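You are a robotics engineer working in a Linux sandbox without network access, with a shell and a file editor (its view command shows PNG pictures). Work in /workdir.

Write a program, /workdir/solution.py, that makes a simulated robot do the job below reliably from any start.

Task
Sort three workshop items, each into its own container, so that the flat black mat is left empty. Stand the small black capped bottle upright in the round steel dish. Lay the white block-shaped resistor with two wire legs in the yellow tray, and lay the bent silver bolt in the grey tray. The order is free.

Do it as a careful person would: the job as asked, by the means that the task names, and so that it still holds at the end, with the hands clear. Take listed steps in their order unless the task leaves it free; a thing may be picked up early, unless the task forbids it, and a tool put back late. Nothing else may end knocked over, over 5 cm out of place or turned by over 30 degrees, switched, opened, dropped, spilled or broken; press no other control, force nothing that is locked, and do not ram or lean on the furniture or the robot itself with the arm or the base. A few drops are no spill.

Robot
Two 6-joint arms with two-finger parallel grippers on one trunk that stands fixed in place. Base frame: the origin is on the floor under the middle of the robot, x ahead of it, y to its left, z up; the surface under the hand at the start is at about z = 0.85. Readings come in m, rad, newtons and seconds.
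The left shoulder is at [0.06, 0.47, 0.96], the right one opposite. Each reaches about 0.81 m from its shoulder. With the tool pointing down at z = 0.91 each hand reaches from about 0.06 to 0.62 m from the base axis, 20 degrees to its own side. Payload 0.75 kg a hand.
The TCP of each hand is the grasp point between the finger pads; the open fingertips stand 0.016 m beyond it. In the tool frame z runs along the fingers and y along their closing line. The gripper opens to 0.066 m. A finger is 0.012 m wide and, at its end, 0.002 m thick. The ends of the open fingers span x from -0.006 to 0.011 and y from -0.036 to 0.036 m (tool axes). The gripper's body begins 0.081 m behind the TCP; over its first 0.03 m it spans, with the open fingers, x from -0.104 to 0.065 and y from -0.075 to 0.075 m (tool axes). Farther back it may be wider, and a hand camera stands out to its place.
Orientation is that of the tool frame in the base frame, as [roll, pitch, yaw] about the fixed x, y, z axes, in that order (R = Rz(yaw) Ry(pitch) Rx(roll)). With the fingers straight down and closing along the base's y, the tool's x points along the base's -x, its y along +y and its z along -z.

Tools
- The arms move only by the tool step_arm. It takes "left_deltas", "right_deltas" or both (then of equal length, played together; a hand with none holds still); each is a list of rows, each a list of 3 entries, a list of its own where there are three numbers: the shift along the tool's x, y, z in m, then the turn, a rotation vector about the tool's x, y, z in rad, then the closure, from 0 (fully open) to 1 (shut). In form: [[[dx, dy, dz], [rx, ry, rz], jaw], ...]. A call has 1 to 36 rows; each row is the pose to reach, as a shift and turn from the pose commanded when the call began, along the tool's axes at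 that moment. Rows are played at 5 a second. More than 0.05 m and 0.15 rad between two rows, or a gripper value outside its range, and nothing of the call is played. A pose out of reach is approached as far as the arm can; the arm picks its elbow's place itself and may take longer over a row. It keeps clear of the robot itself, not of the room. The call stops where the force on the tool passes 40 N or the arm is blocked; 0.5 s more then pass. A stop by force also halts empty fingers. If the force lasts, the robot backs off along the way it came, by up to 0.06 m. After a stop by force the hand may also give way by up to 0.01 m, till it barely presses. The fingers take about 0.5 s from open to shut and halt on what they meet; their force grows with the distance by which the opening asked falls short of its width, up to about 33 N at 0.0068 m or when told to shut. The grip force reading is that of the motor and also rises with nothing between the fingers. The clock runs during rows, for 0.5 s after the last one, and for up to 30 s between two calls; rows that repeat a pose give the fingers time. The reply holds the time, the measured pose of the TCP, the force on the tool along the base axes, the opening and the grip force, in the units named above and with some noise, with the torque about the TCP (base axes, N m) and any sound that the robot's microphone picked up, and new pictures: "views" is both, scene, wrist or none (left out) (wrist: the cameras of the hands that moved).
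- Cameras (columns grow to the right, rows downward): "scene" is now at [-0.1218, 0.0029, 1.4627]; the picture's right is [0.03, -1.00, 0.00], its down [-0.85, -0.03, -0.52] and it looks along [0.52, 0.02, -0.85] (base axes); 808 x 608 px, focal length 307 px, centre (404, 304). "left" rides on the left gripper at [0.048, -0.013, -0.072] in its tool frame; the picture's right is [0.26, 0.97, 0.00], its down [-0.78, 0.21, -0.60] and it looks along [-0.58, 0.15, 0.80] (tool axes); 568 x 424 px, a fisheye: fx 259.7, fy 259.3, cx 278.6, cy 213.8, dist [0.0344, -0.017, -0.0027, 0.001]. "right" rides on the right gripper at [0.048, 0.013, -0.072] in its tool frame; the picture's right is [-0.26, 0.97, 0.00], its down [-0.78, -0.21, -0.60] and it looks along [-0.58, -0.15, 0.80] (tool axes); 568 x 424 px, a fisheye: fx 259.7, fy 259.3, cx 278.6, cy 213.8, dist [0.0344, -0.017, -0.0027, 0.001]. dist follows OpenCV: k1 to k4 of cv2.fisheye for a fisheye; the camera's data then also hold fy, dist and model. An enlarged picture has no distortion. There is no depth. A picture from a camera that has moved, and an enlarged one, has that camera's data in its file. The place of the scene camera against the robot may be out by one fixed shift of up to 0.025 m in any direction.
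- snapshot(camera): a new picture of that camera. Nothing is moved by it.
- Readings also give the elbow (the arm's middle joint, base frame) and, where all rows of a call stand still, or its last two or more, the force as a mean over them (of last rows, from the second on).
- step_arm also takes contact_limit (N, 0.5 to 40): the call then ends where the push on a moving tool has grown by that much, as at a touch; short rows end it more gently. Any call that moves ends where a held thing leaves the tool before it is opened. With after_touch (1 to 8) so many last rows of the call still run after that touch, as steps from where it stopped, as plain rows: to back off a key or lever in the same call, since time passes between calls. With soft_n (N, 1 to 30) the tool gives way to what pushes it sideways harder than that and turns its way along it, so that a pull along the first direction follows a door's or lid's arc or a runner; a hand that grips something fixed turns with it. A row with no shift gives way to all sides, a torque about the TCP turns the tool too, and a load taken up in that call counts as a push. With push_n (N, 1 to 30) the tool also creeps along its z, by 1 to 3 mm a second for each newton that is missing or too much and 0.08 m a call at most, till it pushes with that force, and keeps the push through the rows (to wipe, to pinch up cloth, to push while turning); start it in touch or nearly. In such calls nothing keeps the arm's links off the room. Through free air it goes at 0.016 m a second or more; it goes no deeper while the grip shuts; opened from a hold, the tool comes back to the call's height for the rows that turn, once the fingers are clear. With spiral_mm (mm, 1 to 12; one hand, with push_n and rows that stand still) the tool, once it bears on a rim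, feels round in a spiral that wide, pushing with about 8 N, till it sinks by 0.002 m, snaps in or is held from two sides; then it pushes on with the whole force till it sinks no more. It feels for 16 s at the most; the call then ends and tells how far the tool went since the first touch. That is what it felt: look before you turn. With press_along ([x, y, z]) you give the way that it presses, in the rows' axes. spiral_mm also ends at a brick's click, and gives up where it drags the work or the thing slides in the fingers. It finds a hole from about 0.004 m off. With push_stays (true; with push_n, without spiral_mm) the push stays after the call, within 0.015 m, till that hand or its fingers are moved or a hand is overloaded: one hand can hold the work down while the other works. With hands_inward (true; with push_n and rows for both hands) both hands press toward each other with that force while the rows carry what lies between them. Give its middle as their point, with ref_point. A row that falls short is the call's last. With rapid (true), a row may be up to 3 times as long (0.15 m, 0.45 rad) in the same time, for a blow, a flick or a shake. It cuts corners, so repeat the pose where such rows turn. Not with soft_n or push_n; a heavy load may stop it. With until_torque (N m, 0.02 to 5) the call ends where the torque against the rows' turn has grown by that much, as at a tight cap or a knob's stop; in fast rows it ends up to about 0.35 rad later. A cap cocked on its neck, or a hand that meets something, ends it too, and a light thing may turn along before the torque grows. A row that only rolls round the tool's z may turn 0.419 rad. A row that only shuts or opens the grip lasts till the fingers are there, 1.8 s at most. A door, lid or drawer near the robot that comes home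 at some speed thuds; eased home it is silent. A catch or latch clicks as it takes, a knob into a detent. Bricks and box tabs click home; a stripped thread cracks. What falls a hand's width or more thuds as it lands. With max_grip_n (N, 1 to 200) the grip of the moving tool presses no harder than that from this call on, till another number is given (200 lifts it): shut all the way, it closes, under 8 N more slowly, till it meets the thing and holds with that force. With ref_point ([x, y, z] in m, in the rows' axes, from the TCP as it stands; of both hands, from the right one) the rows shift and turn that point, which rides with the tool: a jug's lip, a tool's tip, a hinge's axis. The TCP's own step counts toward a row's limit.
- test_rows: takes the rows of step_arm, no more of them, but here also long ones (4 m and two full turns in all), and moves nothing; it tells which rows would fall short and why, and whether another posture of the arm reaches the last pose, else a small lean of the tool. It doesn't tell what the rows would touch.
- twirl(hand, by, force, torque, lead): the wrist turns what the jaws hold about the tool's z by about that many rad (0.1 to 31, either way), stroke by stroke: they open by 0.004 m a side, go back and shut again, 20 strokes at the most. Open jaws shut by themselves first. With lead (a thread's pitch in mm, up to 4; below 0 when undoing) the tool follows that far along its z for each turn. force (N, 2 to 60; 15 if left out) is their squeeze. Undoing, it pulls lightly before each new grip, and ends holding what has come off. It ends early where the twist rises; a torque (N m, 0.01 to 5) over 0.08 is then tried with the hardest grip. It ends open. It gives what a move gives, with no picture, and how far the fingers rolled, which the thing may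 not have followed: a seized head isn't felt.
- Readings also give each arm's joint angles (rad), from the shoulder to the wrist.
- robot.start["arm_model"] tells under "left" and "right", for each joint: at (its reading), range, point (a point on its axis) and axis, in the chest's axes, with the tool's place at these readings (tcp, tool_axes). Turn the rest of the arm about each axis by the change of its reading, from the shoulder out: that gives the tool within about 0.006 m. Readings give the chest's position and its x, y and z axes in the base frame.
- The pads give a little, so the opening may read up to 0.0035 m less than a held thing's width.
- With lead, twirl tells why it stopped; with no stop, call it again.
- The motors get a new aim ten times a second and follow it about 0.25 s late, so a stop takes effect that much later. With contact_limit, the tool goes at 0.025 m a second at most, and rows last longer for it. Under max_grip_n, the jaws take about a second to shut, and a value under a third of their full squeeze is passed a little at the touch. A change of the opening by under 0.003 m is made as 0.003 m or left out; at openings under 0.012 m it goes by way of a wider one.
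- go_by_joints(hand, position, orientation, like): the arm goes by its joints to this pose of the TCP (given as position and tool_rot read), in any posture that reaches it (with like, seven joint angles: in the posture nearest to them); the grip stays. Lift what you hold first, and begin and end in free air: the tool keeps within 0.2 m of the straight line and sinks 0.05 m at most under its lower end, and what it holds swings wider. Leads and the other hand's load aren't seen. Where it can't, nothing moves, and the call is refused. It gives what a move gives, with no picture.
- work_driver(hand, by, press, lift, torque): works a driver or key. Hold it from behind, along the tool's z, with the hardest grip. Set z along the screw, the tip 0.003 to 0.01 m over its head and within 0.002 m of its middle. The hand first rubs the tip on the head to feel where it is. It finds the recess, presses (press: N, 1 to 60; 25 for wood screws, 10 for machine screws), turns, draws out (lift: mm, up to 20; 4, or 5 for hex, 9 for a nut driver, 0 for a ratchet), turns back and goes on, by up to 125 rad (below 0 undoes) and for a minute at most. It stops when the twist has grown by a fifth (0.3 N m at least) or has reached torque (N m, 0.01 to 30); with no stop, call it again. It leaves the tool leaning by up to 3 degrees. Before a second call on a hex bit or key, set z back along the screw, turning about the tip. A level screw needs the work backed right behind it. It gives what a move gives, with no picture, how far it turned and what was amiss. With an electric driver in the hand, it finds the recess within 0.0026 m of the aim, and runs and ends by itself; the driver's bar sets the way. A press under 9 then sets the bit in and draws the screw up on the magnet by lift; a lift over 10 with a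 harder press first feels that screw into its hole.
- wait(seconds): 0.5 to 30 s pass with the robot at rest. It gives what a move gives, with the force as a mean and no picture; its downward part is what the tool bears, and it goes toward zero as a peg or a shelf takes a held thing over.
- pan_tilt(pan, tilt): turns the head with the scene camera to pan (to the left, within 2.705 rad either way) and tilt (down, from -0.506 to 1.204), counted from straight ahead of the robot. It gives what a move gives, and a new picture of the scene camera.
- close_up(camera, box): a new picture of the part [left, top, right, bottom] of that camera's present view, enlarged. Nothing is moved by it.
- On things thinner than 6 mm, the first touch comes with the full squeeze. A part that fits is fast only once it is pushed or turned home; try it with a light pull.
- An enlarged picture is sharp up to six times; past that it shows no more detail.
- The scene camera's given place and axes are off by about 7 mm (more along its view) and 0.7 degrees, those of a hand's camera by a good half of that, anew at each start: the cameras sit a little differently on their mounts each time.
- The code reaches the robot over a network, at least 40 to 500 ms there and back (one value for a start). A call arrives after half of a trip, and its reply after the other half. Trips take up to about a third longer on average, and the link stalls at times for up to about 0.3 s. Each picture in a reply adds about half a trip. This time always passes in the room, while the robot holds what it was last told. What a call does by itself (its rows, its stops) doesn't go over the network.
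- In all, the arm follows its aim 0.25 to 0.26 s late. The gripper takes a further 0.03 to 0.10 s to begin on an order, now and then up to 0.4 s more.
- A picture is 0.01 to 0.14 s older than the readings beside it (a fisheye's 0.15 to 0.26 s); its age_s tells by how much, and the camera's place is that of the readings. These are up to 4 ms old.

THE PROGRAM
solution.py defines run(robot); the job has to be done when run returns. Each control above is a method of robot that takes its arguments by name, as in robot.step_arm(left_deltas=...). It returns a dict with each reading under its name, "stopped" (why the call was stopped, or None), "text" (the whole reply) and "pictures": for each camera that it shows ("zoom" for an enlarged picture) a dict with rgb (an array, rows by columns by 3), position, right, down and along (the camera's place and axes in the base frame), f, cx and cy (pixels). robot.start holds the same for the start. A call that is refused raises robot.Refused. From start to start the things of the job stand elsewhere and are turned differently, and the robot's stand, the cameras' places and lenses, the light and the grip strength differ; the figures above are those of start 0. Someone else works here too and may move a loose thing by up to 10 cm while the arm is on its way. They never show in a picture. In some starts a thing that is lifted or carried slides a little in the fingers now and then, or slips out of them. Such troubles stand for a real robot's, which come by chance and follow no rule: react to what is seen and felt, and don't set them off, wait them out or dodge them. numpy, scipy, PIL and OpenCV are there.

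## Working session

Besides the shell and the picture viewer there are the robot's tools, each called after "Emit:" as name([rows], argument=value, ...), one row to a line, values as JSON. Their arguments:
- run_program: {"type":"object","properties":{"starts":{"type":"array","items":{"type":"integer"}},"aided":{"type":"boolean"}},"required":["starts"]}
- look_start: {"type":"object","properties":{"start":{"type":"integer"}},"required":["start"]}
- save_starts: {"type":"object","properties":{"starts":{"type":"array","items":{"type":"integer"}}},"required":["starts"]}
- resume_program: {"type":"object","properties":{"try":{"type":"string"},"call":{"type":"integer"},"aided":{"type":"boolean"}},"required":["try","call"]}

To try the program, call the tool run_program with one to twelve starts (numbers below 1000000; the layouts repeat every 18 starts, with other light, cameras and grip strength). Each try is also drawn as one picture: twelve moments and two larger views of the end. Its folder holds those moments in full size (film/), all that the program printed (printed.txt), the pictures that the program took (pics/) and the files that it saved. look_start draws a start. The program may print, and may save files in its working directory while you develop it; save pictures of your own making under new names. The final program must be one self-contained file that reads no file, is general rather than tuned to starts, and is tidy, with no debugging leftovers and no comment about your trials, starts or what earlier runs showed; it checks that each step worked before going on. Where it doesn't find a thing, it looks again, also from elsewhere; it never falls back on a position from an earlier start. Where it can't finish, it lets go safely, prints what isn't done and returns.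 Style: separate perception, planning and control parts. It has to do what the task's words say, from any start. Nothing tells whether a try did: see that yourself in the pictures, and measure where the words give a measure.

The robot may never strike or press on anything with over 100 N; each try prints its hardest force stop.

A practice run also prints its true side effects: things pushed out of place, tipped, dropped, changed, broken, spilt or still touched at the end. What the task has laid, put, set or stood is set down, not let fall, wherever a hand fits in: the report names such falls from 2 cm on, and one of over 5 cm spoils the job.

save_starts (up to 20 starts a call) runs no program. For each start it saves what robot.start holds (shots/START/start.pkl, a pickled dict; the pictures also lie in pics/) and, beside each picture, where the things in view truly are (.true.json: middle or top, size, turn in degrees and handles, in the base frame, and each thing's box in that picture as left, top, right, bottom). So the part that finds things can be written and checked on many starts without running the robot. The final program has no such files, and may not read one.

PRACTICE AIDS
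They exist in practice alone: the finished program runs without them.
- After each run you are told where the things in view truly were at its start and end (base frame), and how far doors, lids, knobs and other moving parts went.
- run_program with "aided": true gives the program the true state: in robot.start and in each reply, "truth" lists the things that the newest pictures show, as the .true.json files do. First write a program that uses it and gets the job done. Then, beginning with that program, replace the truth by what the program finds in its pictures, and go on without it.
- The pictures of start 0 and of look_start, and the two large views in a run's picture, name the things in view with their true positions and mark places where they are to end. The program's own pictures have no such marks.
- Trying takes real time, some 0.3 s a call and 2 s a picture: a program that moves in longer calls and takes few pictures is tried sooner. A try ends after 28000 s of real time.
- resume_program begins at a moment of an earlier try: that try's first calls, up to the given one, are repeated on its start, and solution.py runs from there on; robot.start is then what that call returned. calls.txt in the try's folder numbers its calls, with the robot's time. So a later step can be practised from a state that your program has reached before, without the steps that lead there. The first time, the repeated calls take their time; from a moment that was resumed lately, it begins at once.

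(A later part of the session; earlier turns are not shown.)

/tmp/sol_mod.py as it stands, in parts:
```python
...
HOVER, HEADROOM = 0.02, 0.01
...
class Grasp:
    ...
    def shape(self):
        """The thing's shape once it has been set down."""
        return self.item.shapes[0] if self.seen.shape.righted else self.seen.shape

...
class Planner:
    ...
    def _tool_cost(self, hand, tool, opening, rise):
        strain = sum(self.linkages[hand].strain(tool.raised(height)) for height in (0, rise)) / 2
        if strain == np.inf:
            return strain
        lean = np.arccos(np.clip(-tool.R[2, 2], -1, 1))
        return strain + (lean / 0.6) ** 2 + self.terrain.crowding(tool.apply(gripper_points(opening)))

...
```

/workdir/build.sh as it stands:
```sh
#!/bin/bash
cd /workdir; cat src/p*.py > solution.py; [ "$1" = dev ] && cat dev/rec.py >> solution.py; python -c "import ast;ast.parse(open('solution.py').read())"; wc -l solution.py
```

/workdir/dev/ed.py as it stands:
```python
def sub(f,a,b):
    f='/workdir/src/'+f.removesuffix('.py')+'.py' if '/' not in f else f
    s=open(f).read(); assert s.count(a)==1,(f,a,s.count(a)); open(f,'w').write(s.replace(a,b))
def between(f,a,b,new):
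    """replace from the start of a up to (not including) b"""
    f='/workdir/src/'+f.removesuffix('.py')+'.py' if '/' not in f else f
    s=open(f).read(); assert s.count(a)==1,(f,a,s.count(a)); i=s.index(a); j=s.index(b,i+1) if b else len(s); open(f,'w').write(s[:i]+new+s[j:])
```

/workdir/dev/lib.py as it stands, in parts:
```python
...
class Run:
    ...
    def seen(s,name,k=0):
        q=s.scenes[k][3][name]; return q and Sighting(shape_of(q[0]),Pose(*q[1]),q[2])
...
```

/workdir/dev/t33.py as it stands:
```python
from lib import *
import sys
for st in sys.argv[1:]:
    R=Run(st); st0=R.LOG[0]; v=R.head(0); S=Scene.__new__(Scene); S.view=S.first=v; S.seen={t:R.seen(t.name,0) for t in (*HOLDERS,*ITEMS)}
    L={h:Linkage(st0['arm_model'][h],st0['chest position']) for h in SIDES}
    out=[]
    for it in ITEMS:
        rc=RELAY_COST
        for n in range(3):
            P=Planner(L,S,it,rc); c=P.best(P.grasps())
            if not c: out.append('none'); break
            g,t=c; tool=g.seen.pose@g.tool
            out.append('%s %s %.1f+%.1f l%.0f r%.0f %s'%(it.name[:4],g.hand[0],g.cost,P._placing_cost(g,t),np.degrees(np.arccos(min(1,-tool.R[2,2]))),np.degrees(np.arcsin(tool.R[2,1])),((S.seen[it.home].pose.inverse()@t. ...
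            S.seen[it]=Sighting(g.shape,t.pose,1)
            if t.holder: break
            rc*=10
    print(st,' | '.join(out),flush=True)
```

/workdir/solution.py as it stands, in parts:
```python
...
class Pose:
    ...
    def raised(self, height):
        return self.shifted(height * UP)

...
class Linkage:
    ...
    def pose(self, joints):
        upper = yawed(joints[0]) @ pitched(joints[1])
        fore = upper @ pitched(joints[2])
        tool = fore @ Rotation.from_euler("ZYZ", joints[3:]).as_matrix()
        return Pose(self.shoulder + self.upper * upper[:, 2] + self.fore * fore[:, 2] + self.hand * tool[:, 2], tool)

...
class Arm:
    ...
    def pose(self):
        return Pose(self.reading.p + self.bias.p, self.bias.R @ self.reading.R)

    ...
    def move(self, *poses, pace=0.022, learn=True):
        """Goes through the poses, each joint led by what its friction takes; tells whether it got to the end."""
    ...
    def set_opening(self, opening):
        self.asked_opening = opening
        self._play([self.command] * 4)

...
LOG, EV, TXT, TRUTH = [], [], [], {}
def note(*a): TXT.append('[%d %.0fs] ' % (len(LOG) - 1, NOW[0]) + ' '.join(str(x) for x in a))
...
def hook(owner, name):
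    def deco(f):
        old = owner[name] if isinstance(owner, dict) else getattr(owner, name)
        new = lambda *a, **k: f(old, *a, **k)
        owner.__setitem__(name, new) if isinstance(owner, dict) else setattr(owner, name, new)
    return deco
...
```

View /tmp/a.png

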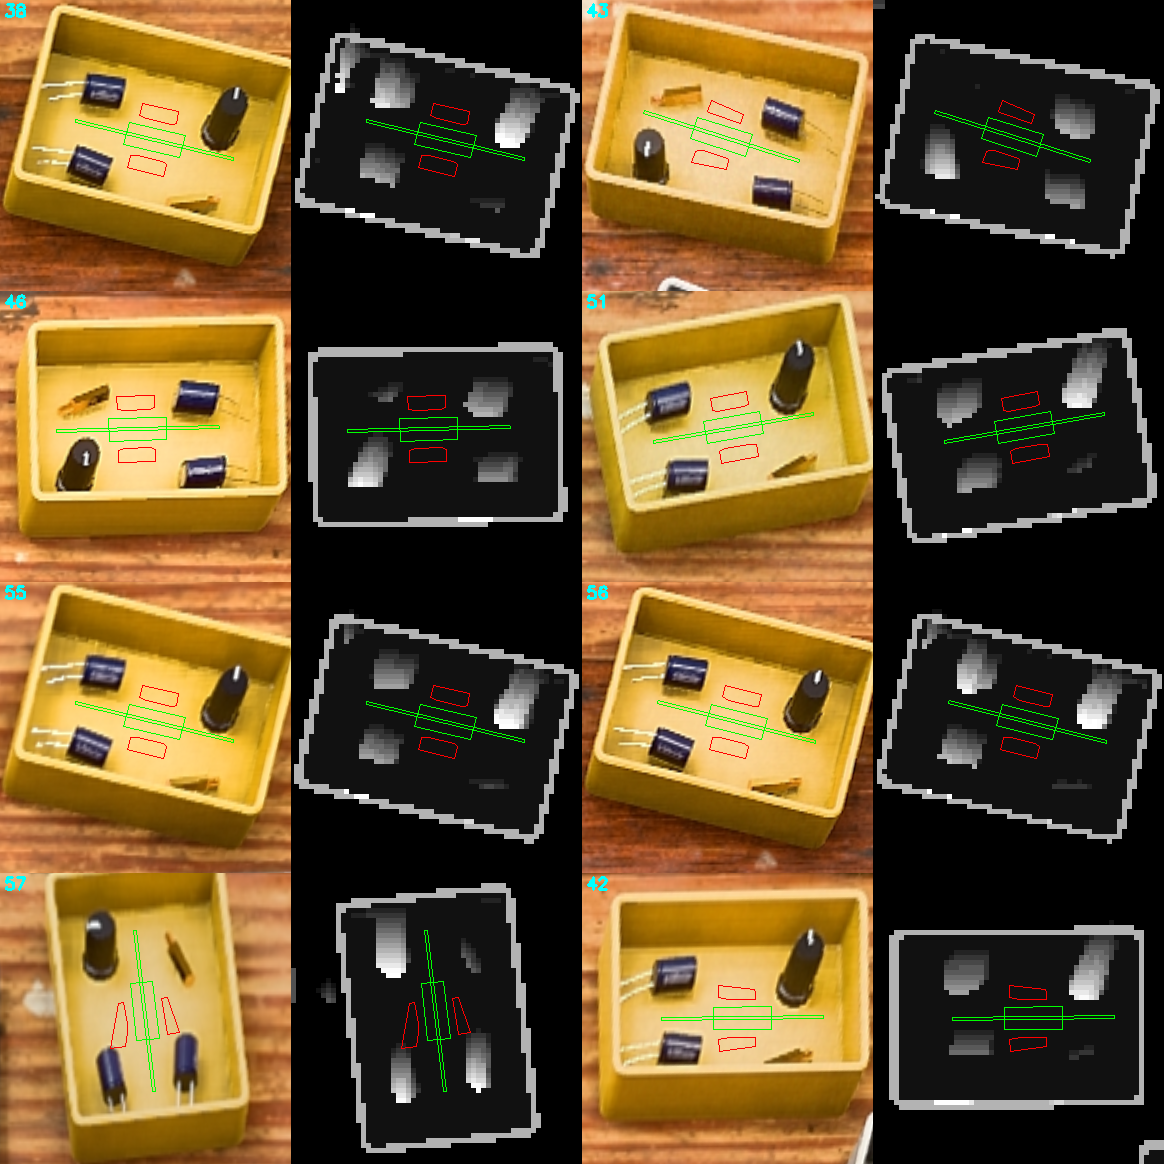

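```bash
cd /workdir/dev && cat > t35.py <<'EOF'
import glob,re,sys
for d in sorted(glob.glob('/workdir/runs/'+sys.argv[1]+'*')):
    L=open(d+'/dev.txt').read().split('\n'); item=None
    for i,l in enumerate(L):
        if 'PLAN' in l: item=l.split('PLAN')[1].split(); plan=' '.join(item[:1]+item[5:9])
        if re.search(r'grip \w 0.0 ',l) and item[0]!='bottle':
            mv=[x for x in L[:i] if ' move ' in x][-1]; lo=[x for x in L[:i] if ' lower ' in x][-1]
            f=lambda s,k:[float(x) for x in re.search(k+r' \[([^\]]*)\]',s).group(1).split()]
            z0=f(mv,'tip')[2]+f(mv,'err')[2]; z1=f(l,'tip')[2]
            j=next(k for k in range(i+1,len(L)) if ' grip ' in L[k])
            tr=[x for x in L[i:j] if 'truth' in x and item[0] in x]
            tilts=[re.search(r'tilt (\S+)',x).group(1) for x in tr]
            mv2=[x for x in L[:j] if ' move ' in x][-1]; lo2=[x for x in L[:j] if ' lower ' in x][-1]
            zt=f(mv2,'tip')[2]+f(mv2,'err')[2]
            print(d[-2:],plan,'|',lo.split('lower')[1],'F',f(mv,'F')[2],'z %.1f->%.1f'%(z0,z1),'op',l.split('->')[1].split()[0],'| tilts',tilts[-4:],'|',lo2.split('lower')[1],'tip %.1f'%zt,tr[-1].split('tilt')[1][-16:] if tr else '')
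EOF
python t35.py 00[78]
```

```text
38 bolt lean 0 roll 0 |   left -0.6 F 5.0 z 858.9->858.8 op 6.1 | tilts ['6', '4', '1', '0'] |   left -0.6 tip 852.6  0 [0.85, 0.861]
38 resistor lean 0 roll 0 |   left -0.3 F 4.0 z 859.2->858.6 op 8.1 | tilts ['1', '1', '1', '0'] |   left -0.1 tip 853.1 0 [0.852, 0.861]
41 bolt lean 6 roll 0 |   left -0.4 F 6.0 z 859.6->859.8 op 6.0 | tilts ['0', '0', '0', '0'] |   left 0.4 tip 854.1 0 [0.851, 0.862]
41 resistor lean 12 roll 10 |   left 0.3 F 4.0 z 863.0->862.4 op 7.8 | tilts ['11', '10', '11', '0'] |   left -0.2 tip 856.2 0 [0.852, 0.861]
42 bolt lean 6 roll 0 |   left 0.2 F 5.0 z 860.2->860.1 op 6.2 | tilts ['5', '5', '4', '0'] |   left 0.4 tip 854.1  0 [0.85, 0.861]
42 resistor lean 12 roll 0 |   left 0.1 F 6.0 z 860.7->860.6 op 8.0 | tilts ['1', '1', '1', '0'] |   left -0.2 tip 854.1 0 [0.852, 0.861]
43 bolt lean 0 roll 0 |   left 0.4 F 8.0 z 860.0->859.7 op 6.3 | tilts ['2', '2', '0', '0'] |   left -0.5 tip 852.7  0 [0.85, 0.861]
43 resistor lean 13 roll 5 |   left -0.4 F 8.0 z 861.5->861.4 op 8.0 | tilts ['6', '6', '6', '0'] |  touched left 0.6 tip 856.4 0 [0.852, 0.861]
44 bolt lean 12 roll 0 |   left 0.5 F 6.0 z 861.1->860.9 op 6.2 | tilts ['1', '0', '0', '0'] |   left 0.2 tip 854.5  0 [0.85, 0.862]
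44 resistor lean 0 roll 0 |   left 0.2 F 5.0 z 859.7->859.7 op 7.8 | tilts ['1', '1', '1', '1'] |   left 0.0 tip 851.2  1 [0.85, 0.86]
44 resistor lean 6 roll 0 |  touched left 0.6 F 11.0 z 851.6->851.2 op 7.8 | tilts ['2', '2', '2', '0'] |   left -0.2 tip 853.6 0 [0.852, 0.861]
45 bolt lean 6 roll 0 |   left 0.1 F 4.0 z 860.2->860.1 op 6.1 | tilts ['1', '1', '1', '1'] |   left 0.1 tip 853.8  1 [0.85, 0.861]
45 resistor lean 6 roll 0 |   left -0.1 F 5.0 z 859.9->859.2 op 7.9 | tilts ['1', '0', '0', '0'] |   left -1.0 tip 850.8  0 [0.85, 0.859]
45 resistor lean 6 roll 0 |   left 0.5 F 0.0 z 851.5->851.3 op 7.9 | tilts ['0', '0', '1', '0'] |  touched left 1.0 tip 858.6 0 [0.852, 0.861]
46 bolt lean 0 roll 0 |   left -0.1 F 7.0 z 859.4->859.4 op 6.0 | tilts ['1', '0', '0', '0'] |   left -0.5 tip 852.8 0 [0.851, 0.863]
46 resistor lean 6 roll 0 |   left 0.3 F 5.0 z 860.4->859.7 op 7.7 | tilts ['1', '1', '1', '0'] |   left -0.5 tip 853.3 0 [0.852, 0.861]
47 bolt lean 0 roll 0 |   left 0.2 F 7.0 z 859.7->859.6 op 6.2 | tilts ['0', '0', '0', '0'] |   left -0.7 tip 852.5  0 [0.85, 0.861]
47 resistor lean 0 roll 0 |   left -0.2 F 9.0 z 859.3->859.3 op 7.8 | tilts ['1', '1', '1', '0'] |   left -0.3 tip 852.8 0 [0.852, 0.861]
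48 bolt lean 0 roll 0 |   left -0.1 F 8.0 z 859.4->859.3 op 6.1 | tilts ['1', '1', '1', '0'] |   left -0.5 tip 852.7  0 [0.85, 0.861]
48 resistor lean 0 roll 0 |   left -0.6 F 8.0 z 858.9->859.0 op 7.8 | tilts ['0', '0', '0', '0'] |   left -1.1 tip 852.2 0 [0.852, 0.861]
49 bolt lean 0 roll 0 |   left 0.2 F 4.0 z 859.7->859.8 op 6.1 | tilts ['1', '1', '1', '1'] |   left 0.4 tip 853.6  1 [0.85, 0.862]
49 resistor lean 6 roll 0 |   left -0.2 F 7.0 z 859.9->859.9 op 7.9 | tilts ['0', '0', '0', '0'] |   left 0.3 tip 854.0 0 [0.852, 0.861]
50 bolt lean 18 roll 0 |   left 0.4 F 8.0 z 861.6->861.7 op 6.1 | tilts ['3', '3', '1', '0'] |   left -0.1 tip 854.8  0 [0.85, 0.861]
50 resistor lean 12 roll 0 |  touched left 1.1 F 12.0 z 861.8->861.5 op 7.9 | tilts ['5', '5', '3', '0'] |  touched left 1.6 tip 854.2  0 [0.85, 0.859]
50 resistor lean 0 roll 0 |   left -0.2 F 7.0 z 850.3->850.3 op 7.9 | tilts ['0', '0', '0', '0'] |   left -0.1 tip 851.1  0 [0.85, 0.859]
50 resistor lean 0 roll 0 |   left -0.6 F 6.0 z 849.9->849.8 op 7.9 | tilts ['1', '0', '0', '0'] |   left 0.4 tip 851.6  0 [0.85, 0.859]
50 resistor lean 0 roll 0 |   left 0.2 F 5.0 z 850.7->850.0 op 7.9 | tilts ['1', '1', '1', '0'] |   left 0.1 tip 851.3  0 [0.85, 0.859]
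50 resistor lean 0 roll 0 |   left -0.2 F 11.0 z 850.3->850.2 op 7.9 | tilts ['1', '1', '0', '0'] |  touched left 0.5 tip 852.1  0 [0.85, 0.86]
50 resistor lean 0 roll 0 |   left -0.4 F 9.0 z 850.1->849.9 op 7.9 | tilts ['0', '0', '0', '0'] |   left -0.4 tip 850.8  0 [0.85, 0.859]
50 resistor lean 0 roll 0 |   left -0.1 F 6.0 z 850.3->850.0 op 7.9 | tilts ['1', '1', '1', '0'] |   left 0.1 tip 851.4  0 [0.85, 0.859]
50 resistor lean 0 roll 0 |   left 0.0 F 12.0 z 850.5->850.4 op 7.9 | tilts ['0', '0', '0', '0'] |   left -0.4 tip 850.8  0 [0.85, 0.859]
51 bolt lean 6 roll 0 |   left 0.2 F 8.0 z 860.3->860.3 op 5.9 | tilts ['1', '0', '0', '1'] |   left -0.6 tip 853.1  1 [0.85, 0.862]
51 resistor lean 6 roll 0 |   left -0.8 F 5.0 z 859.3->859.4 op 7.8 | tilts ['1', '0', '1', '0'] |   left -0.3 tip 853.4 0 [0.852, 0.861]
52 bolt lean 0 roll 0 |   left 0.2 F 6.0 z 859.7->859.7 op 6.2 | tilts ['0', '0', '0', '0'] |   left -0.5 tip 852.7 0 [0.851, 0.862]
52 resistor lean 10 roll 10 |   left 0.0 F 5.0 z 862.2->861.1 op 7.8 | tilts ['16', '19', '19', '90'] |  touched left 5.1 tip 862.0 0 [0.852, 0.861]
53 bolt lean 0 roll 0 |   left -0.2 F 5.0 z 859.2->858.8 op 6.3 | tilts ['3', '3', '2', '0'] |   left -0.5 tip 852.7  0 [0.85, 0.861]
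53 resistor lean 0 roll 0 |   left -0.5 F 4.0 z 858.9->858.8 op 7.9 | tilts ['0', '0', '0', '0'] |   left 0.0 tip 853.2 0 [0.852, 0.861]
54 bolt lean 12 roll 0 |   left 0.5 F 7.0 z 861.0->861.1 op 6.2 | tilts ['1', '1', '1', '0'] |   left 0.1 tip 854.4  0 [0.85, 0.861]
54 resistor lean 24 roll 0 |  touched left 0.6 F 12.0 z 862.3->862.1 op 7.8 | tilts ['1', '1', '0', '0'] |   left 0.4 tip 855.7 0 [0.852, 0.861]
55 bolt lean 0 roll 0 |   left -0.4 F 12.0 z 859.2->859.3 op 6.1 | tilts ['0', '0', '0', '0'] |   left -0.0 tip 853.1 0 [0.851, 0.863]
55 resistor lean 0 roll 0 |   left 0.4 F 7.0 z 860.0->859.9 op 7.7 | tilts ['0', '0', '0', '0'] |   left 0.3 tip 853.6 0 [0.853, 0.862]
56 bolt lean 0 roll 0 |   left 0.2 F 6.0 z 859.6->859.2 op 6.4 | tilts ['1', '1', '1', '1'] |   left 0.5 tip 853.6  1 [0.85, 0.862]
56 resistor lean 0 roll 0 |   left -0.4 F 4.0 z 859.1->858.7 op 7.9 | tilts ['1', '1', '1', '0'] |   left -0.3 tip 852.9 0 [0.852, 0.861]
57 bolt lean 18 roll 0 |   left -0.5 F 8.0 z 860.6->860.8 op 6.0 | tilts ['0', '0', '0', '0'] |   left -0.1 tip 854.7  0 [0.85, 0.861]
57 resistor lean 36 roll -5 |   left 0.2 F 2.0 z 864.1->863.5 op 7.8 | tilts ['5', '6', '5', '0'] |   left -0.2 tip 857.4 0 [0.852, 0.861]
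```

```bash
cd /workdir/dev && cat > e3.py <<'EOF'
from ed import *
between('p6_plan','''            for hand in self.linkages:
                cost = 2 * hidden''','''                if cost < np.inf:''','''            rise = seen.shape.height + HOVER - site.p[2]
            for hand in self.linkages:
                cost = (2 * hidden + (roll / 0.11) ** 2
                        + self._tool_cost(hand, seen.pose @ tool, self.item.opening, rise))
''')
EOF
python e3.py; (python t33.py 38 41 42 43 44 45 46 47 48 > /tmp/o1 & sleep 2; python t33.py 49 50 51 52 53 54 55 56 57 > /tmp/o2; wait; cat /tmp/o1 /tmp/o2); cd .. && ./build.sh dev
```

```text
38 bott l 0.8+0.8 l30 r0 [0. 0.] | bolt r 0.0+0.0 l0 r0 [0. 0.] | resi r 0.0+0.6 l0 r0 [-3. -3.]
41 bott l 0.0+0.0 l6 r0 [0. 0.] | bolt r 0.4+0.0 l6 r0 [0. 0.] | resi r 2.2+0.9 l19 r-5 [ 3. -0.]
42 bott l 1.3+1.1 l36 r0 [0. 0.] | bolt r 0.8+0.0 l6 r0 [0. 0.] | resi r 0.3+0.9 l12 r0 [-6.  0.]
43 bott l 0.0+0.0 l0 r0 [0. 0.] | bolt l 0.0+0.0 l0 r0 [0. 0.] | resi l 0.8+1.0 l13 r5 [ 3. -3.]
44 bott l 0.0+0.0 l0 r0 [0. 0.] | bolt l 0.2+0.1 l12 r0 [0. 0.] | resi l 0.0+3.0 l0 r0 RELAY | resi r 0.0+0.4 l6 r0 [-3. -3.]
45 bott l 0.1+0.0 l6 r0 [0. 0.] | bolt r 0.5+0.0 l6 r0 [0. 0.] | resi l 0.0+3.1 l0 r0 RELAY | resi r 0.0+0.9 l6 r0 [0. 0.]
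46 bott l 0.4+0.3 l18 r0 [0. 0.] | bolt r 0.0+0.0 l0 r0 [0. 0.] | resi r 0.0+1.1 l0 r0 [ 3. -3.]
47 bott l 0.3+0.3 l18 r0 [0. 0.] | bolt r 0.0+0.0 l0 r0 [0. 0.] | resi r 0.0+0.8 l0 r0 [ 3. -3.]
48 bott l 0.3+0.3 l18 r0 [0. 0.] | bolt r 0.0+0.0 l0 r0 [0. 0.] | resi r 0.0+0.5 l6 r0 [-3.  0.]
49 bott l 0.3+0.3 l18 r0 [0. 0.] | bolt r 0.1+0.0 l0 r0 [0. 0.] | resi r 0.1+0.6 l12 r0 [3. 0.]
50 bott l 0.9+0.5 l24 r0 [0. 0.] | bolt r 1.1+0.3 l18 r0 [0. 0.] | resi r 0.1+0.7 l12 r0 [0. 0.]
51 bott l 1.2+0.8 l30 r0 [0. 0.] | bolt r 0.4+0.0 l6 r0 [0. 0.] | resi r 0.0+0.9 l6 r0 [-3. -3.]
52 bott l 0.8+0.8 l30 r0 [0. 0.] | bolt r 0.0+0.0 l0 r0 [0. 0.] | resi r 0.1+0.8 l6 r0 [-3. -3.]
53 bott l 0.3+0.3 l18 r0 [0. 0.] | bolt r 0.0+0.0 l0 r0 [0. 0.] | resi r 0.0+0.5 l0 r0 [-6.  0.]
54 bott l 0.0+0.0 l0 r0 [0. 0.] | bolt l 1.1+0.3 l18 r0 [0. 0.] | resi l 0.5+2.2 l24 r0 [-6.  0.]
55 bott l 0.1+0.1 l12 r0 [0. 0.] | bolt r 0.1+0.0 l0 r0 [0. 0.] | resi r 0.0+0.6 l0 r0 [-3. -3.]
56 bott l 0.7+0.5 l24 r0 [0. 0.] | bolt r 0.0+0.0 l0 r0 [0. 0.] | resi r 0.1+0.6 l0 r0 [-3. -3.]
57 bott l 0.0+0.0 l0 r0 [0. 0.] | bolt r 0.7+0.3 l18 r0 [0. 0.] | resi r 1.9+1.8 l36 r-5 [ 3. -0.]
1605 solution.py
```

Emit:
run_program(starts=[50,52,54,57,41], aided=true)

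```text
start 50: the program ran to its end; ended at 180 s after 120 calls; force stops 0; side effects: none; picture: runs/009_start50/film.png
truly, at the start (base frame, m): flux bottle middle [0.5, 0.03, 0.887], turned -90.0 degrees; dish top [0.407, 0.28, 0.864], turned 32.0 degrees; power resistor middle [0.413, -0.015, 0.863], turned 68.0 degrees; parts tray top [0.463, -0.122, 0.852], turned 170.0 degrees; bent bolt middle [0.485, -0.025, 0.863], turned -86.0 degrees; scrap tray top [0.379, -0.233, 0.852], turned -26.0 degrees; scrap tray middle [0.379, -0.233, 0.86], turned -26.0 degrees; control knob middle [0.433, -0.132, 0.86], turned 170.0 degrees; brass standoff middle [0.442, -0.102, 0.854], turned -170.0 degrees; parts tray middle [0.463, -0.122, 0.86], turned 170.0 degrees; capacitor middle [0.49, -0.142, 0.857], turned 175.0 degrees; capacitor middle [0.493, -0.114, 0.857], turned 162.0 degrees; new carbon filter middle [0.46, 0.0, 0.854], turned -90.0 degrees; flux bottle cap middle [0.5, 0.03, 0.911], turned -90.0 degrees; steel parts dish middle [0.407, 0.28, 0.871], turned 32.0 degrees; desoldering braid middle [0.611, -0.228, 0.854], turned 25.0 degrees
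truly, at the end (base frame, m): flux bottle middle [0.412, 0.269, 0.892], turned -76.0 degrees; dish top [0.407, 0.28, 0.864], turned 32.0 degrees; power resistor middle [0.465, -0.125, 0.856], turned -9.0 degrees; parts tray top [0.463, -0.122, 0.852], turned 170.0 degrees; bent bolt middle [0.376, -0.234, 0.856], turned -119.0 degrees; scrap tray top [0.379, -0.233, 0.852], turned -26.0 degrees; flux bottle cap middle [0.412, 0.269, 0.916], turned -76.0 degrees; board brush middle [0.466, -0.64, 0.858], turned -10.0 degrees; steel parts dish middle [0.407, 0.28, 0.871], turned 32.0 degrees; case lid middle [0.465, 0.73, 0.853], turned -78.0 degrees; scrap tray middle [0.379, -0.233, 0.86], turned -26.0 degrees; brass wool middle [0.588, -0.535, 0.871], slid to -0.0 (shut 0.0, open 0.012); brass wool pot middle [0.588, -0.535, 0.865], turned -90.0 degrees; spliced wire middle [0.57, -0.672, 0.852], turned -82.0 degrees; probe lead middle [0.637, 0.545, 0.863]
truly, parts that move: brass wool slides from 0 (shut) to 12 (open) mm: -0 at the start, -0 to -0 on the way, -0 at the end; ribbon cable turns from 0 (shut) to 40 (open) degrees: -0 at the start, -0 to -0 on the way, -0 at the end; output board turns from 0 (shut) to 40 (open) degrees: 0 at the start, 0 to 0 on the way, 0 at the end; mode dial turns from 0 (shut) to 270 (open) degrees: 0 at the start, 0 to 0 on the way, 0 at the end; wire loom turns from 0 (shut) to 40 (open) degrees: 0 at the start, 0 to 0 on the way, 0 at the end; ribbon cable turns from 0 (shut) to 40 (open) degrees: -0 at the start, -0 to -0 on the way, -0 at the end; ribbon cable turns from 0 (shut) to 40 (open) degrees: -0 at the start, -0 to -0 on the way, -0 at the end; wire loom turns from 0 (shut) to 40 (open) degrees: 0 at the start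, 0 to 0 on the way, 0 at the end
Done: all three items are in their containers.

start 52: the program ran to its end; ended at 192 s after 120 calls; force stops 0; side effects: none; picture: runs/009_start52/film.png
truly, at the start (base frame, m): flux bottle middle [0.45, -0.02, 0.887], turned -90.0 degrees; dish top [0.411, 0.232, 0.864], turned -88.0 degrees; power resistor middle [0.383, -0.029, 0.863], turned 0.0 degrees; parts tray top [0.46, -0.23, 0.852], turned -90.0 degrees; bent bolt middle [0.4, -0.085, 0.863], turned -90.0 degrees; scrap tray top [0.348, -0.342, 0.852], turned -178.0 degrees; case lid middle [0.415, 0.68, 0.853], turned -78.0 degrees; scrap tray middle [0.348, -0.342, 0.86], turned -178.0 degrees; brass standoff middle [0.444, -0.254, 0.854], turned -70.0 degrees; control knob middle [0.475, -0.258, 0.86], turned -90.0 degrees; parts tray middle [0.46, -0.23, 0.86], turned -90.0 degrees; capacitor middle [0.447, -0.202, 0.857], turned -98.0 degrees; capacitor middle [0.475, -0.2, 0.857], turned -85.0 degrees; desoldering braid middle [0.561, -0.278, 0.854], turned 25.0 degrees; stubby screwdriver middle [0.62, 0.74, 0.866], turned 10.0 degrees; lamp board middle [0.565, -0.38, 0.859], turned -86.0 degrees
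truly, at the end (base frame, m): flux bottle middle [0.408, 0.23, 0.892], turned -75.0 degrees; dish top [0.411, 0.232, 0.864], turned -88.0 degrees; power resistor middle [0.463, -0.233, 0.856], turned 90.0 degrees; parts tray top [0.46, -0.23, 0.852], turned -90.0 degrees; bent bolt middle [0.347, -0.347, 0.856], turned -91.0 degrees; scrap tray top [0.348, -0.342, 0.852], turned -178.0 degrees; scrap tray middle [0.348, -0.342, 0.86], turned -178.0 degrees; case lid middle [0.415, 0.68, 0.853], turned -78.0 degrees; board brush middle [0.416, -0.69, 0.858], turned -10.0 degrees; brass wool middle [0.538, -0.585, 0.871], slid to -0.0 (shut 0.0, open 0.012); brass wool pot middle [0.538, -0.585, 0.865], turned -90.0 degrees; flux bottle cap middle [0.408, 0.23, 0.916], turned -75.0 degrees; brass standoff middle [0.444, -0.254, 0.854], turned -70.0 degrees; steel parts dish middle [0.411, 0.232, 0.871], turned -88.0 degrees; probe lead middle [0.587, 0.495, 0.863]; control knob middle [0.475, -0.258, 0.86], turned -90.0 degrees
truly, parts that move: brass wool slides from 0 (shut) to 12 (open) mm: -0 at the start, -0 to -0 on the way, -0 at the end; ribbon cable turns from 0 (shut) to 40 (open) degrees: -0 at the start, -0 to -0 on the way, -0 at the end; output board turns from 0 (shut) to 40 (open) degrees: 0 at the start, 0 to 0 on the way, 0 at the end; ribbon cable turns from 0 (shut) to 40 (open) degrees: -0 at the start, -0 to -0 on the way, -0 at the end; ribbon cable turns from 0 (shut) to 40 (open) degrees: -0 at the start, -0 to -0 on the way, -0 at the end; wire loom turns from 0 (shut) to 40 (open) degrees: -0 at the start, -0 to -0 on the way, -0 at the end; wire loom turns from 0 (shut) to 40 (open) degrees: 0 at the start, 0 to 0 on the way, 0 at the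 end; mode dial turns from 0 (shut) to 270 (open) degrees: 0 at the start, 0 to 0 on the way, 0 at the end
Done: all three items are in their containers.

start 54: the program ran to its end; ended at 198 s after 124 calls; force stops 0; side effects: none; picture: runs/009_start54/film.png
truly, at the start (base frame, m): flux bottle middle [0.4, 0.18, 0.887], turned -90.0 degrees; dish top [0.361, 0.398, 0.864], turned -83.0 degrees; power resistor middle [0.325, 0.175, 0.863], turned -90.0 degrees; parts tray top [0.414, -0.067, 0.852], turned -87.0 degrees; bent bolt middle [0.388, 0.115, 0.863], turned 81.0 degrees; scrap tray top [0.273, -0.112, 0.852], turned -31.0 degrees; scrap tray middle [0.273, -0.112, 0.86], turned -31.0 degrees; capacitor middle [0.4, -0.04, 0.857], turned -95.0 degrees; steel parts dish middle [0.361, 0.398, 0.871], turned -83.0 degrees; brass standoff middle [0.399, -0.092, 0.854], turned -67.0 degrees; parts tray middle [0.414, -0.067, 0.86], turned -87.0 degrees; capacitor middle [0.428, -0.036, 0.857], turned -82.0 degrees; control knob middle [0.43, -0.094, 0.86], turned -87.0 degrees; flux bottle cap middle [0.4, 0.18, 0.911], turned -90.0 degrees; battery middle [0.488, 0.412, 0.857], turned -10.0 degrees; ribbon cable middle [0.469, 0.25, 0.866], turned to -0.0 degrees (shut 0.0, open 40.0)
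truly, at the end (base frame, m): flux bottle middle [0.367, 0.396, 0.892], turned -60.0 degrees; dish top [0.361, 0.398, 0.864], turned -83.0 degrees; power resistor middle [0.417, -0.074, 0.856], turned -87.0 degrees; parts tray top [0.412, -0.067, 0.852], turned -87.0 degrees; bent bolt middle [0.276, -0.105, 0.856], turned 58.0 degrees; scrap tray top [0.271, -0.112, 0.852], turned -31.0 degrees; flux bottle cap middle [0.367, 0.396, 0.916], turned -60.0 degrees; board brush middle [0.366, -0.49, 0.858], turned -10.0 degrees; steel parts dish middle [0.361, 0.398, 0.871], turned -83.0 degrees; spliced wire middle [0.47, -0.521, 0.852], turned -82.0 degrees; battery middle [0.492, 0.442, 0.857], turned 7.0 degrees; battery middle [0.488, 0.412, 0.857], turned -10.0 degrees; used carbon filter middle [0.566, -0.61, 0.954], turned -90.0 degrees; brass wool middle [0.488, -0.385, 0.871], slid to -0.0 (shut 0.0, open 0.012); probe lead middle [0.537, 0.545, 0.863]; brass wool pot middle [0.488, -0.385, 0.865], turned -90.0 degrees
truly, parts that move: ribbon cable turns from 0 (shut) to 40 (open) degrees: -0 at the start, -0 to -0 on the way, -0 at the end; brass wool slides from 0 (shut) to 12 (open) mm: -0 at the start, -0 to -0 on the way, -0 at the end; fume fan switch turns from -12 (shut) to 12 (open) degrees: -12 at the start, -12 to -12 on the way, -12 at the end; ribbon cable turns from 0 (shut) to 40 (open) degrees: -0 at the start, -0 to -0 on the way, -0 at the end; ribbon cable turns from 0 (shut) to 40 (open) degrees: -0 at the start, -0 to -0 on the way, -0 at the end; wire loom turns from 0 (shut) to 40 (open) degrees: -0 at the start, -0 to -0 on the way, -0 at the end; wire loom turns from 0 (shut) to 40 (open) degrees: 0 at the start, 0 to 0 on the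 way, 0 at the end; output board turns from 0 (shut) to 40 (open) degrees: 0 at the start, 0 to 0 on the way, 0 at the end
Done: all three items are in their containers.

start 57: the program ran to its end; ended at 197 s after 118 calls; force stops 0; side effects: none; picture: runs/009_start57/film.png
truly, at the start (base frame, m): flux bottle middle [0.45, 0.13, 0.887], turned -90.0 degrees; dish top [0.391, 0.34, 0.864], turned 92.0 degrees; power resistor middle [0.367, 0.135, 0.863], turned -81.0 degrees; parts tray top [0.459, -0.018, 0.852], turned 7.0 degrees; bent bolt middle [0.4, 0.065, 0.863], turned -90.0 degrees; scrap tray top [0.329, -0.09, 0.852], turned -25.0 degrees; scrap tray middle [0.329, -0.09, 0.86], turned -25.0 degrees; flux bottle cap middle [0.45, 0.13, 0.911], turned -90.0 degrees; capacitor middle [0.427, -0.006, 0.857], turned 12.0 degrees; capacitor middle [0.433, -0.034, 0.857], turned -1.0 degrees; parts tray middle [0.459, -0.018, 0.86], turned 7.0 degrees; new carbon filter middle [0.41, 0.1, 0.854], turned -90.0 degrees; control knob middle [0.485, 0.0, 0.86], turned 7.0 degrees; steel parts dish middle [0.391, 0.34, 0.871], turned 92.0 degrees; ribbon cable middle [0.56, 0.162, 0.911], turned to -0.0 degrees (shut 0.0, open 40.0); ribbon cable middle [0.519, 0.2, 0.866], turned to -0.0 degrees (shut 0.0, open 40.0)
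truly, at the end (base frame, m): flux bottle middle [0.386, 0.341, 0.892], turned -135.0 degrees; dish top [0.391, 0.34, 0.864], turned 92.0 degrees; power resistor middle [0.462, -0.02, 0.856], turned 2.0 degrees; parts tray top [0.459, -0.018, 0.852], turned 7.0 degrees; bent bolt middle [0.33, -0.091, 0.856], turned 62.0 degrees; scrap tray top [0.329, -0.09, 0.852], turned -25.0 degrees; flux bottle cap middle [0.386, 0.341, 0.916], turned -135.0 degrees; board brush middle [0.416, -0.54, 0.858], turned -10.0 degrees; steel parts dish middle [0.391, 0.34, 0.871], turned 92.0 degrees; spliced wire middle [0.52, -0.572, 0.852], turned -82.0 degrees; brass wool middle [0.538, -0.435, 0.871], slid to -0.0 (shut 0.0, open 0.012); brass wool pot middle [0.538, -0.435, 0.865], turned -90.0 degrees; battery middle [0.542, 0.392, 0.857], turned 7.0 degrees; probe lead middle [0.587, 0.495, 0.863]; battery middle [0.538, 0.362, 0.857], turned -10.0 degrees; used carbon filter middle [0.616, -0.66, 0.954], turned -90.0 degrees
truly, parts that move: ribbon cable turns from 0 (shut) to 40 (open) degrees: -0 at the start, -0 to -0 on the way, -0 at the end; ribbon cable turns from 0 (shut) to 40 (open) degrees: -0 at the start, -0 to -0 on the way, -0 at the end; output board turns from 0 (shut) to 40 (open) degrees: 0 at the start, 0 to 0 on the way, 0 at the end; brass wool slides from 0 (shut) to 12 (open) mm: -0 at the start, -0 to -0 on the way, -0 at the end; ribbon cable turns from 0 (shut) to 40 (open) degrees: -0 at the start, -0 to -0 on the way, -0 at the end; wire loom turns from 0 (shut) to 40 (open) degrees: -0 at the start, -0 to -0 on the way, -0 at the end; wire loom turns from 0 (shut) to 40 (open) degrees: 0 at the start, 0 to 0 on the way, 0 at the end; wire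 loom turns from 0 (shut) to 40 (open) degrees: 0 at the start, 0 to 0 on the way, 0 at the end
Done: all three items are in their containers.

start 41: the program ran to its end; ended at 219 s after 128 calls; force stops 0; side effects: none; picture: runs/009_start41/film.png
truly, at the start (base frame, m): flux bottle middle [0.4, 0.08, 0.887], turned -90.0 degrees; dish top [0.311, 0.338, 0.864], turned 88.0 degrees; power resistor middle [0.312, 0.078, 0.863], turned -33.0 degrees; parts tray top [0.434, -0.072, 0.852], turned 173.0 degrees; bent bolt middle [0.35, 0.015, 0.863], turned -90.0 degrees; scrap tray top [0.287, -0.092, 0.852], turned 102.0 degrees; flux bottle cap middle [0.4, 0.08, 0.911], turned -90.0 degrees; scrap tray middle [0.287, -0.092, 0.86], turned 102.0 degrees; new carbon filter middle [0.36, 0.05, 0.854], turned -90.0 degrees; control knob middle [0.404, -0.084, 0.86], turned 173.0 degrees; steel parts dish middle [0.311, 0.338, 0.871], turned 88.0 degrees; ribbon cable middle [0.469, 0.15, 0.866], turned to -0.0 degrees (shut 0.0, open 40.0); brass standoff middle [0.412, -0.054, 0.854], turned -167.0 degrees; ribbon cable middle [0.51, 0.112, 0.911], turned to -0.0 degrees (shut 0.0, open 40.0); parts tray middle [0.434, -0.072, 0.86], turned 173.0 degrees; capacitor middle [0.463, -0.063, 0.857], turned 165.0 degrees
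truly, at the end (base frame, m): flux bottle middle [0.312, 0.342, 0.892], turned -71.0 degrees; dish top [0.311, 0.338, 0.864], turned 88.0 degrees; power resistor middle [0.433, -0.073, 0.856], turned 173.0 degrees; parts tray top [0.434, -0.072, 0.852], turned 174.0 degrees; bent bolt middle [0.284, -0.091, 0.856], turned -171.0 degrees; scrap tray top [0.287, -0.092, 0.852], turned 102.0 degrees; flux bottle cap middle [0.312, 0.342, 0.916], turned -71.0 degrees; board brush middle [0.366, -0.59, 0.858], turned -10.0 degrees; steel parts dish middle [0.311, 0.338, 0.871], turned 88.0 degrees; brass wool middle [0.488, -0.485, 0.871], slid to -0.0 (shut 0.0, open 0.012); brass wool pot middle [0.488, -0.485, 0.865], turned -90.0 degrees; spliced wire middle [0.47, -0.621, 0.852], turned -82.0 degrees; case lid middle [0.365, 0.78, 0.853], turned -78.0 degrees; probe lead middle [0.537, 0.595, 0.863]; probe lead middle [0.537, 0.445, 0.863]; battery middle [0.492, 0.342, 0.857], turned 7.0 degrees
truly, parts that move: ribbon cable turns from 0 (shut) to 40 (open) degrees: -0 at the start, -0 to -0 on the way, -0 at the end; ribbon cable turns from 0 (shut) to 40 (open) degrees: -0 at the start, -0 to -0 on the way, -0 at the end; ribbon cable turns from 0 (shut) to 40 (open) degrees: -0 at the start, -0 to -0 on the way, -0 at the end; brass wool slides from 0 (shut) to 12 (open) mm: -0 at the start, -0 to -0 on the way, -0 at the end; wire loom turns from 0 (shut) to 40 (open) degrees: -0 at the start, -0 to -0 on the way, -0 at the end; wire loom turns from 0 (shut) to 40 (open) degrees: 0 at the start, 0 to 0 on the way, 0 at the end; output board turns from 0 (shut) to 40 (open) degrees: 0 at the start, 0 to 0 on the way, 0 at the end; wire loom turns from 0 (shut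) to 40 (open) degrees: 0 at the start, 0 to 0 on the way, 0 at the end
Done: all three items are in their containers.
```

```bash
cd /workdir && cat > dev/sab.py <<'EOF'

# ---- development: staged mishaps ----
DONE = set()
@hook(Transfer, '_travel')
def _(old, s, goal, points, margin):
    a = s.arm
    if a.asked_opening == 0 and s.item.name in DROP and s.item not in DONE:
        DONE.add(s.item)
        rng = np.random.default_rng(int(LOG[0]['pictures']['scene']['rgb'][::7, ::7].sum()) + len(DONE))
        route = s.planner.route(a.hand, a.pose, goal, points, margin); n = max(2, int(len(route) * rng.uniform(0.05, 1.05)))
        a.move(*route[:n]); note('STAGED DROP', s.item.name, n, len(route))
        a.set_opening(s.item.width + 0.006); a.move(a.pose.raised(0.02)); a.set_opening(0.0)
    old(s, goal, points, margin)
EOF
./build.sh dev; (echo "DROP = ('bottle','bolt','resistor')"; cat dev/sab.py) >> solution.py
```

```text
1605 solution.py
```

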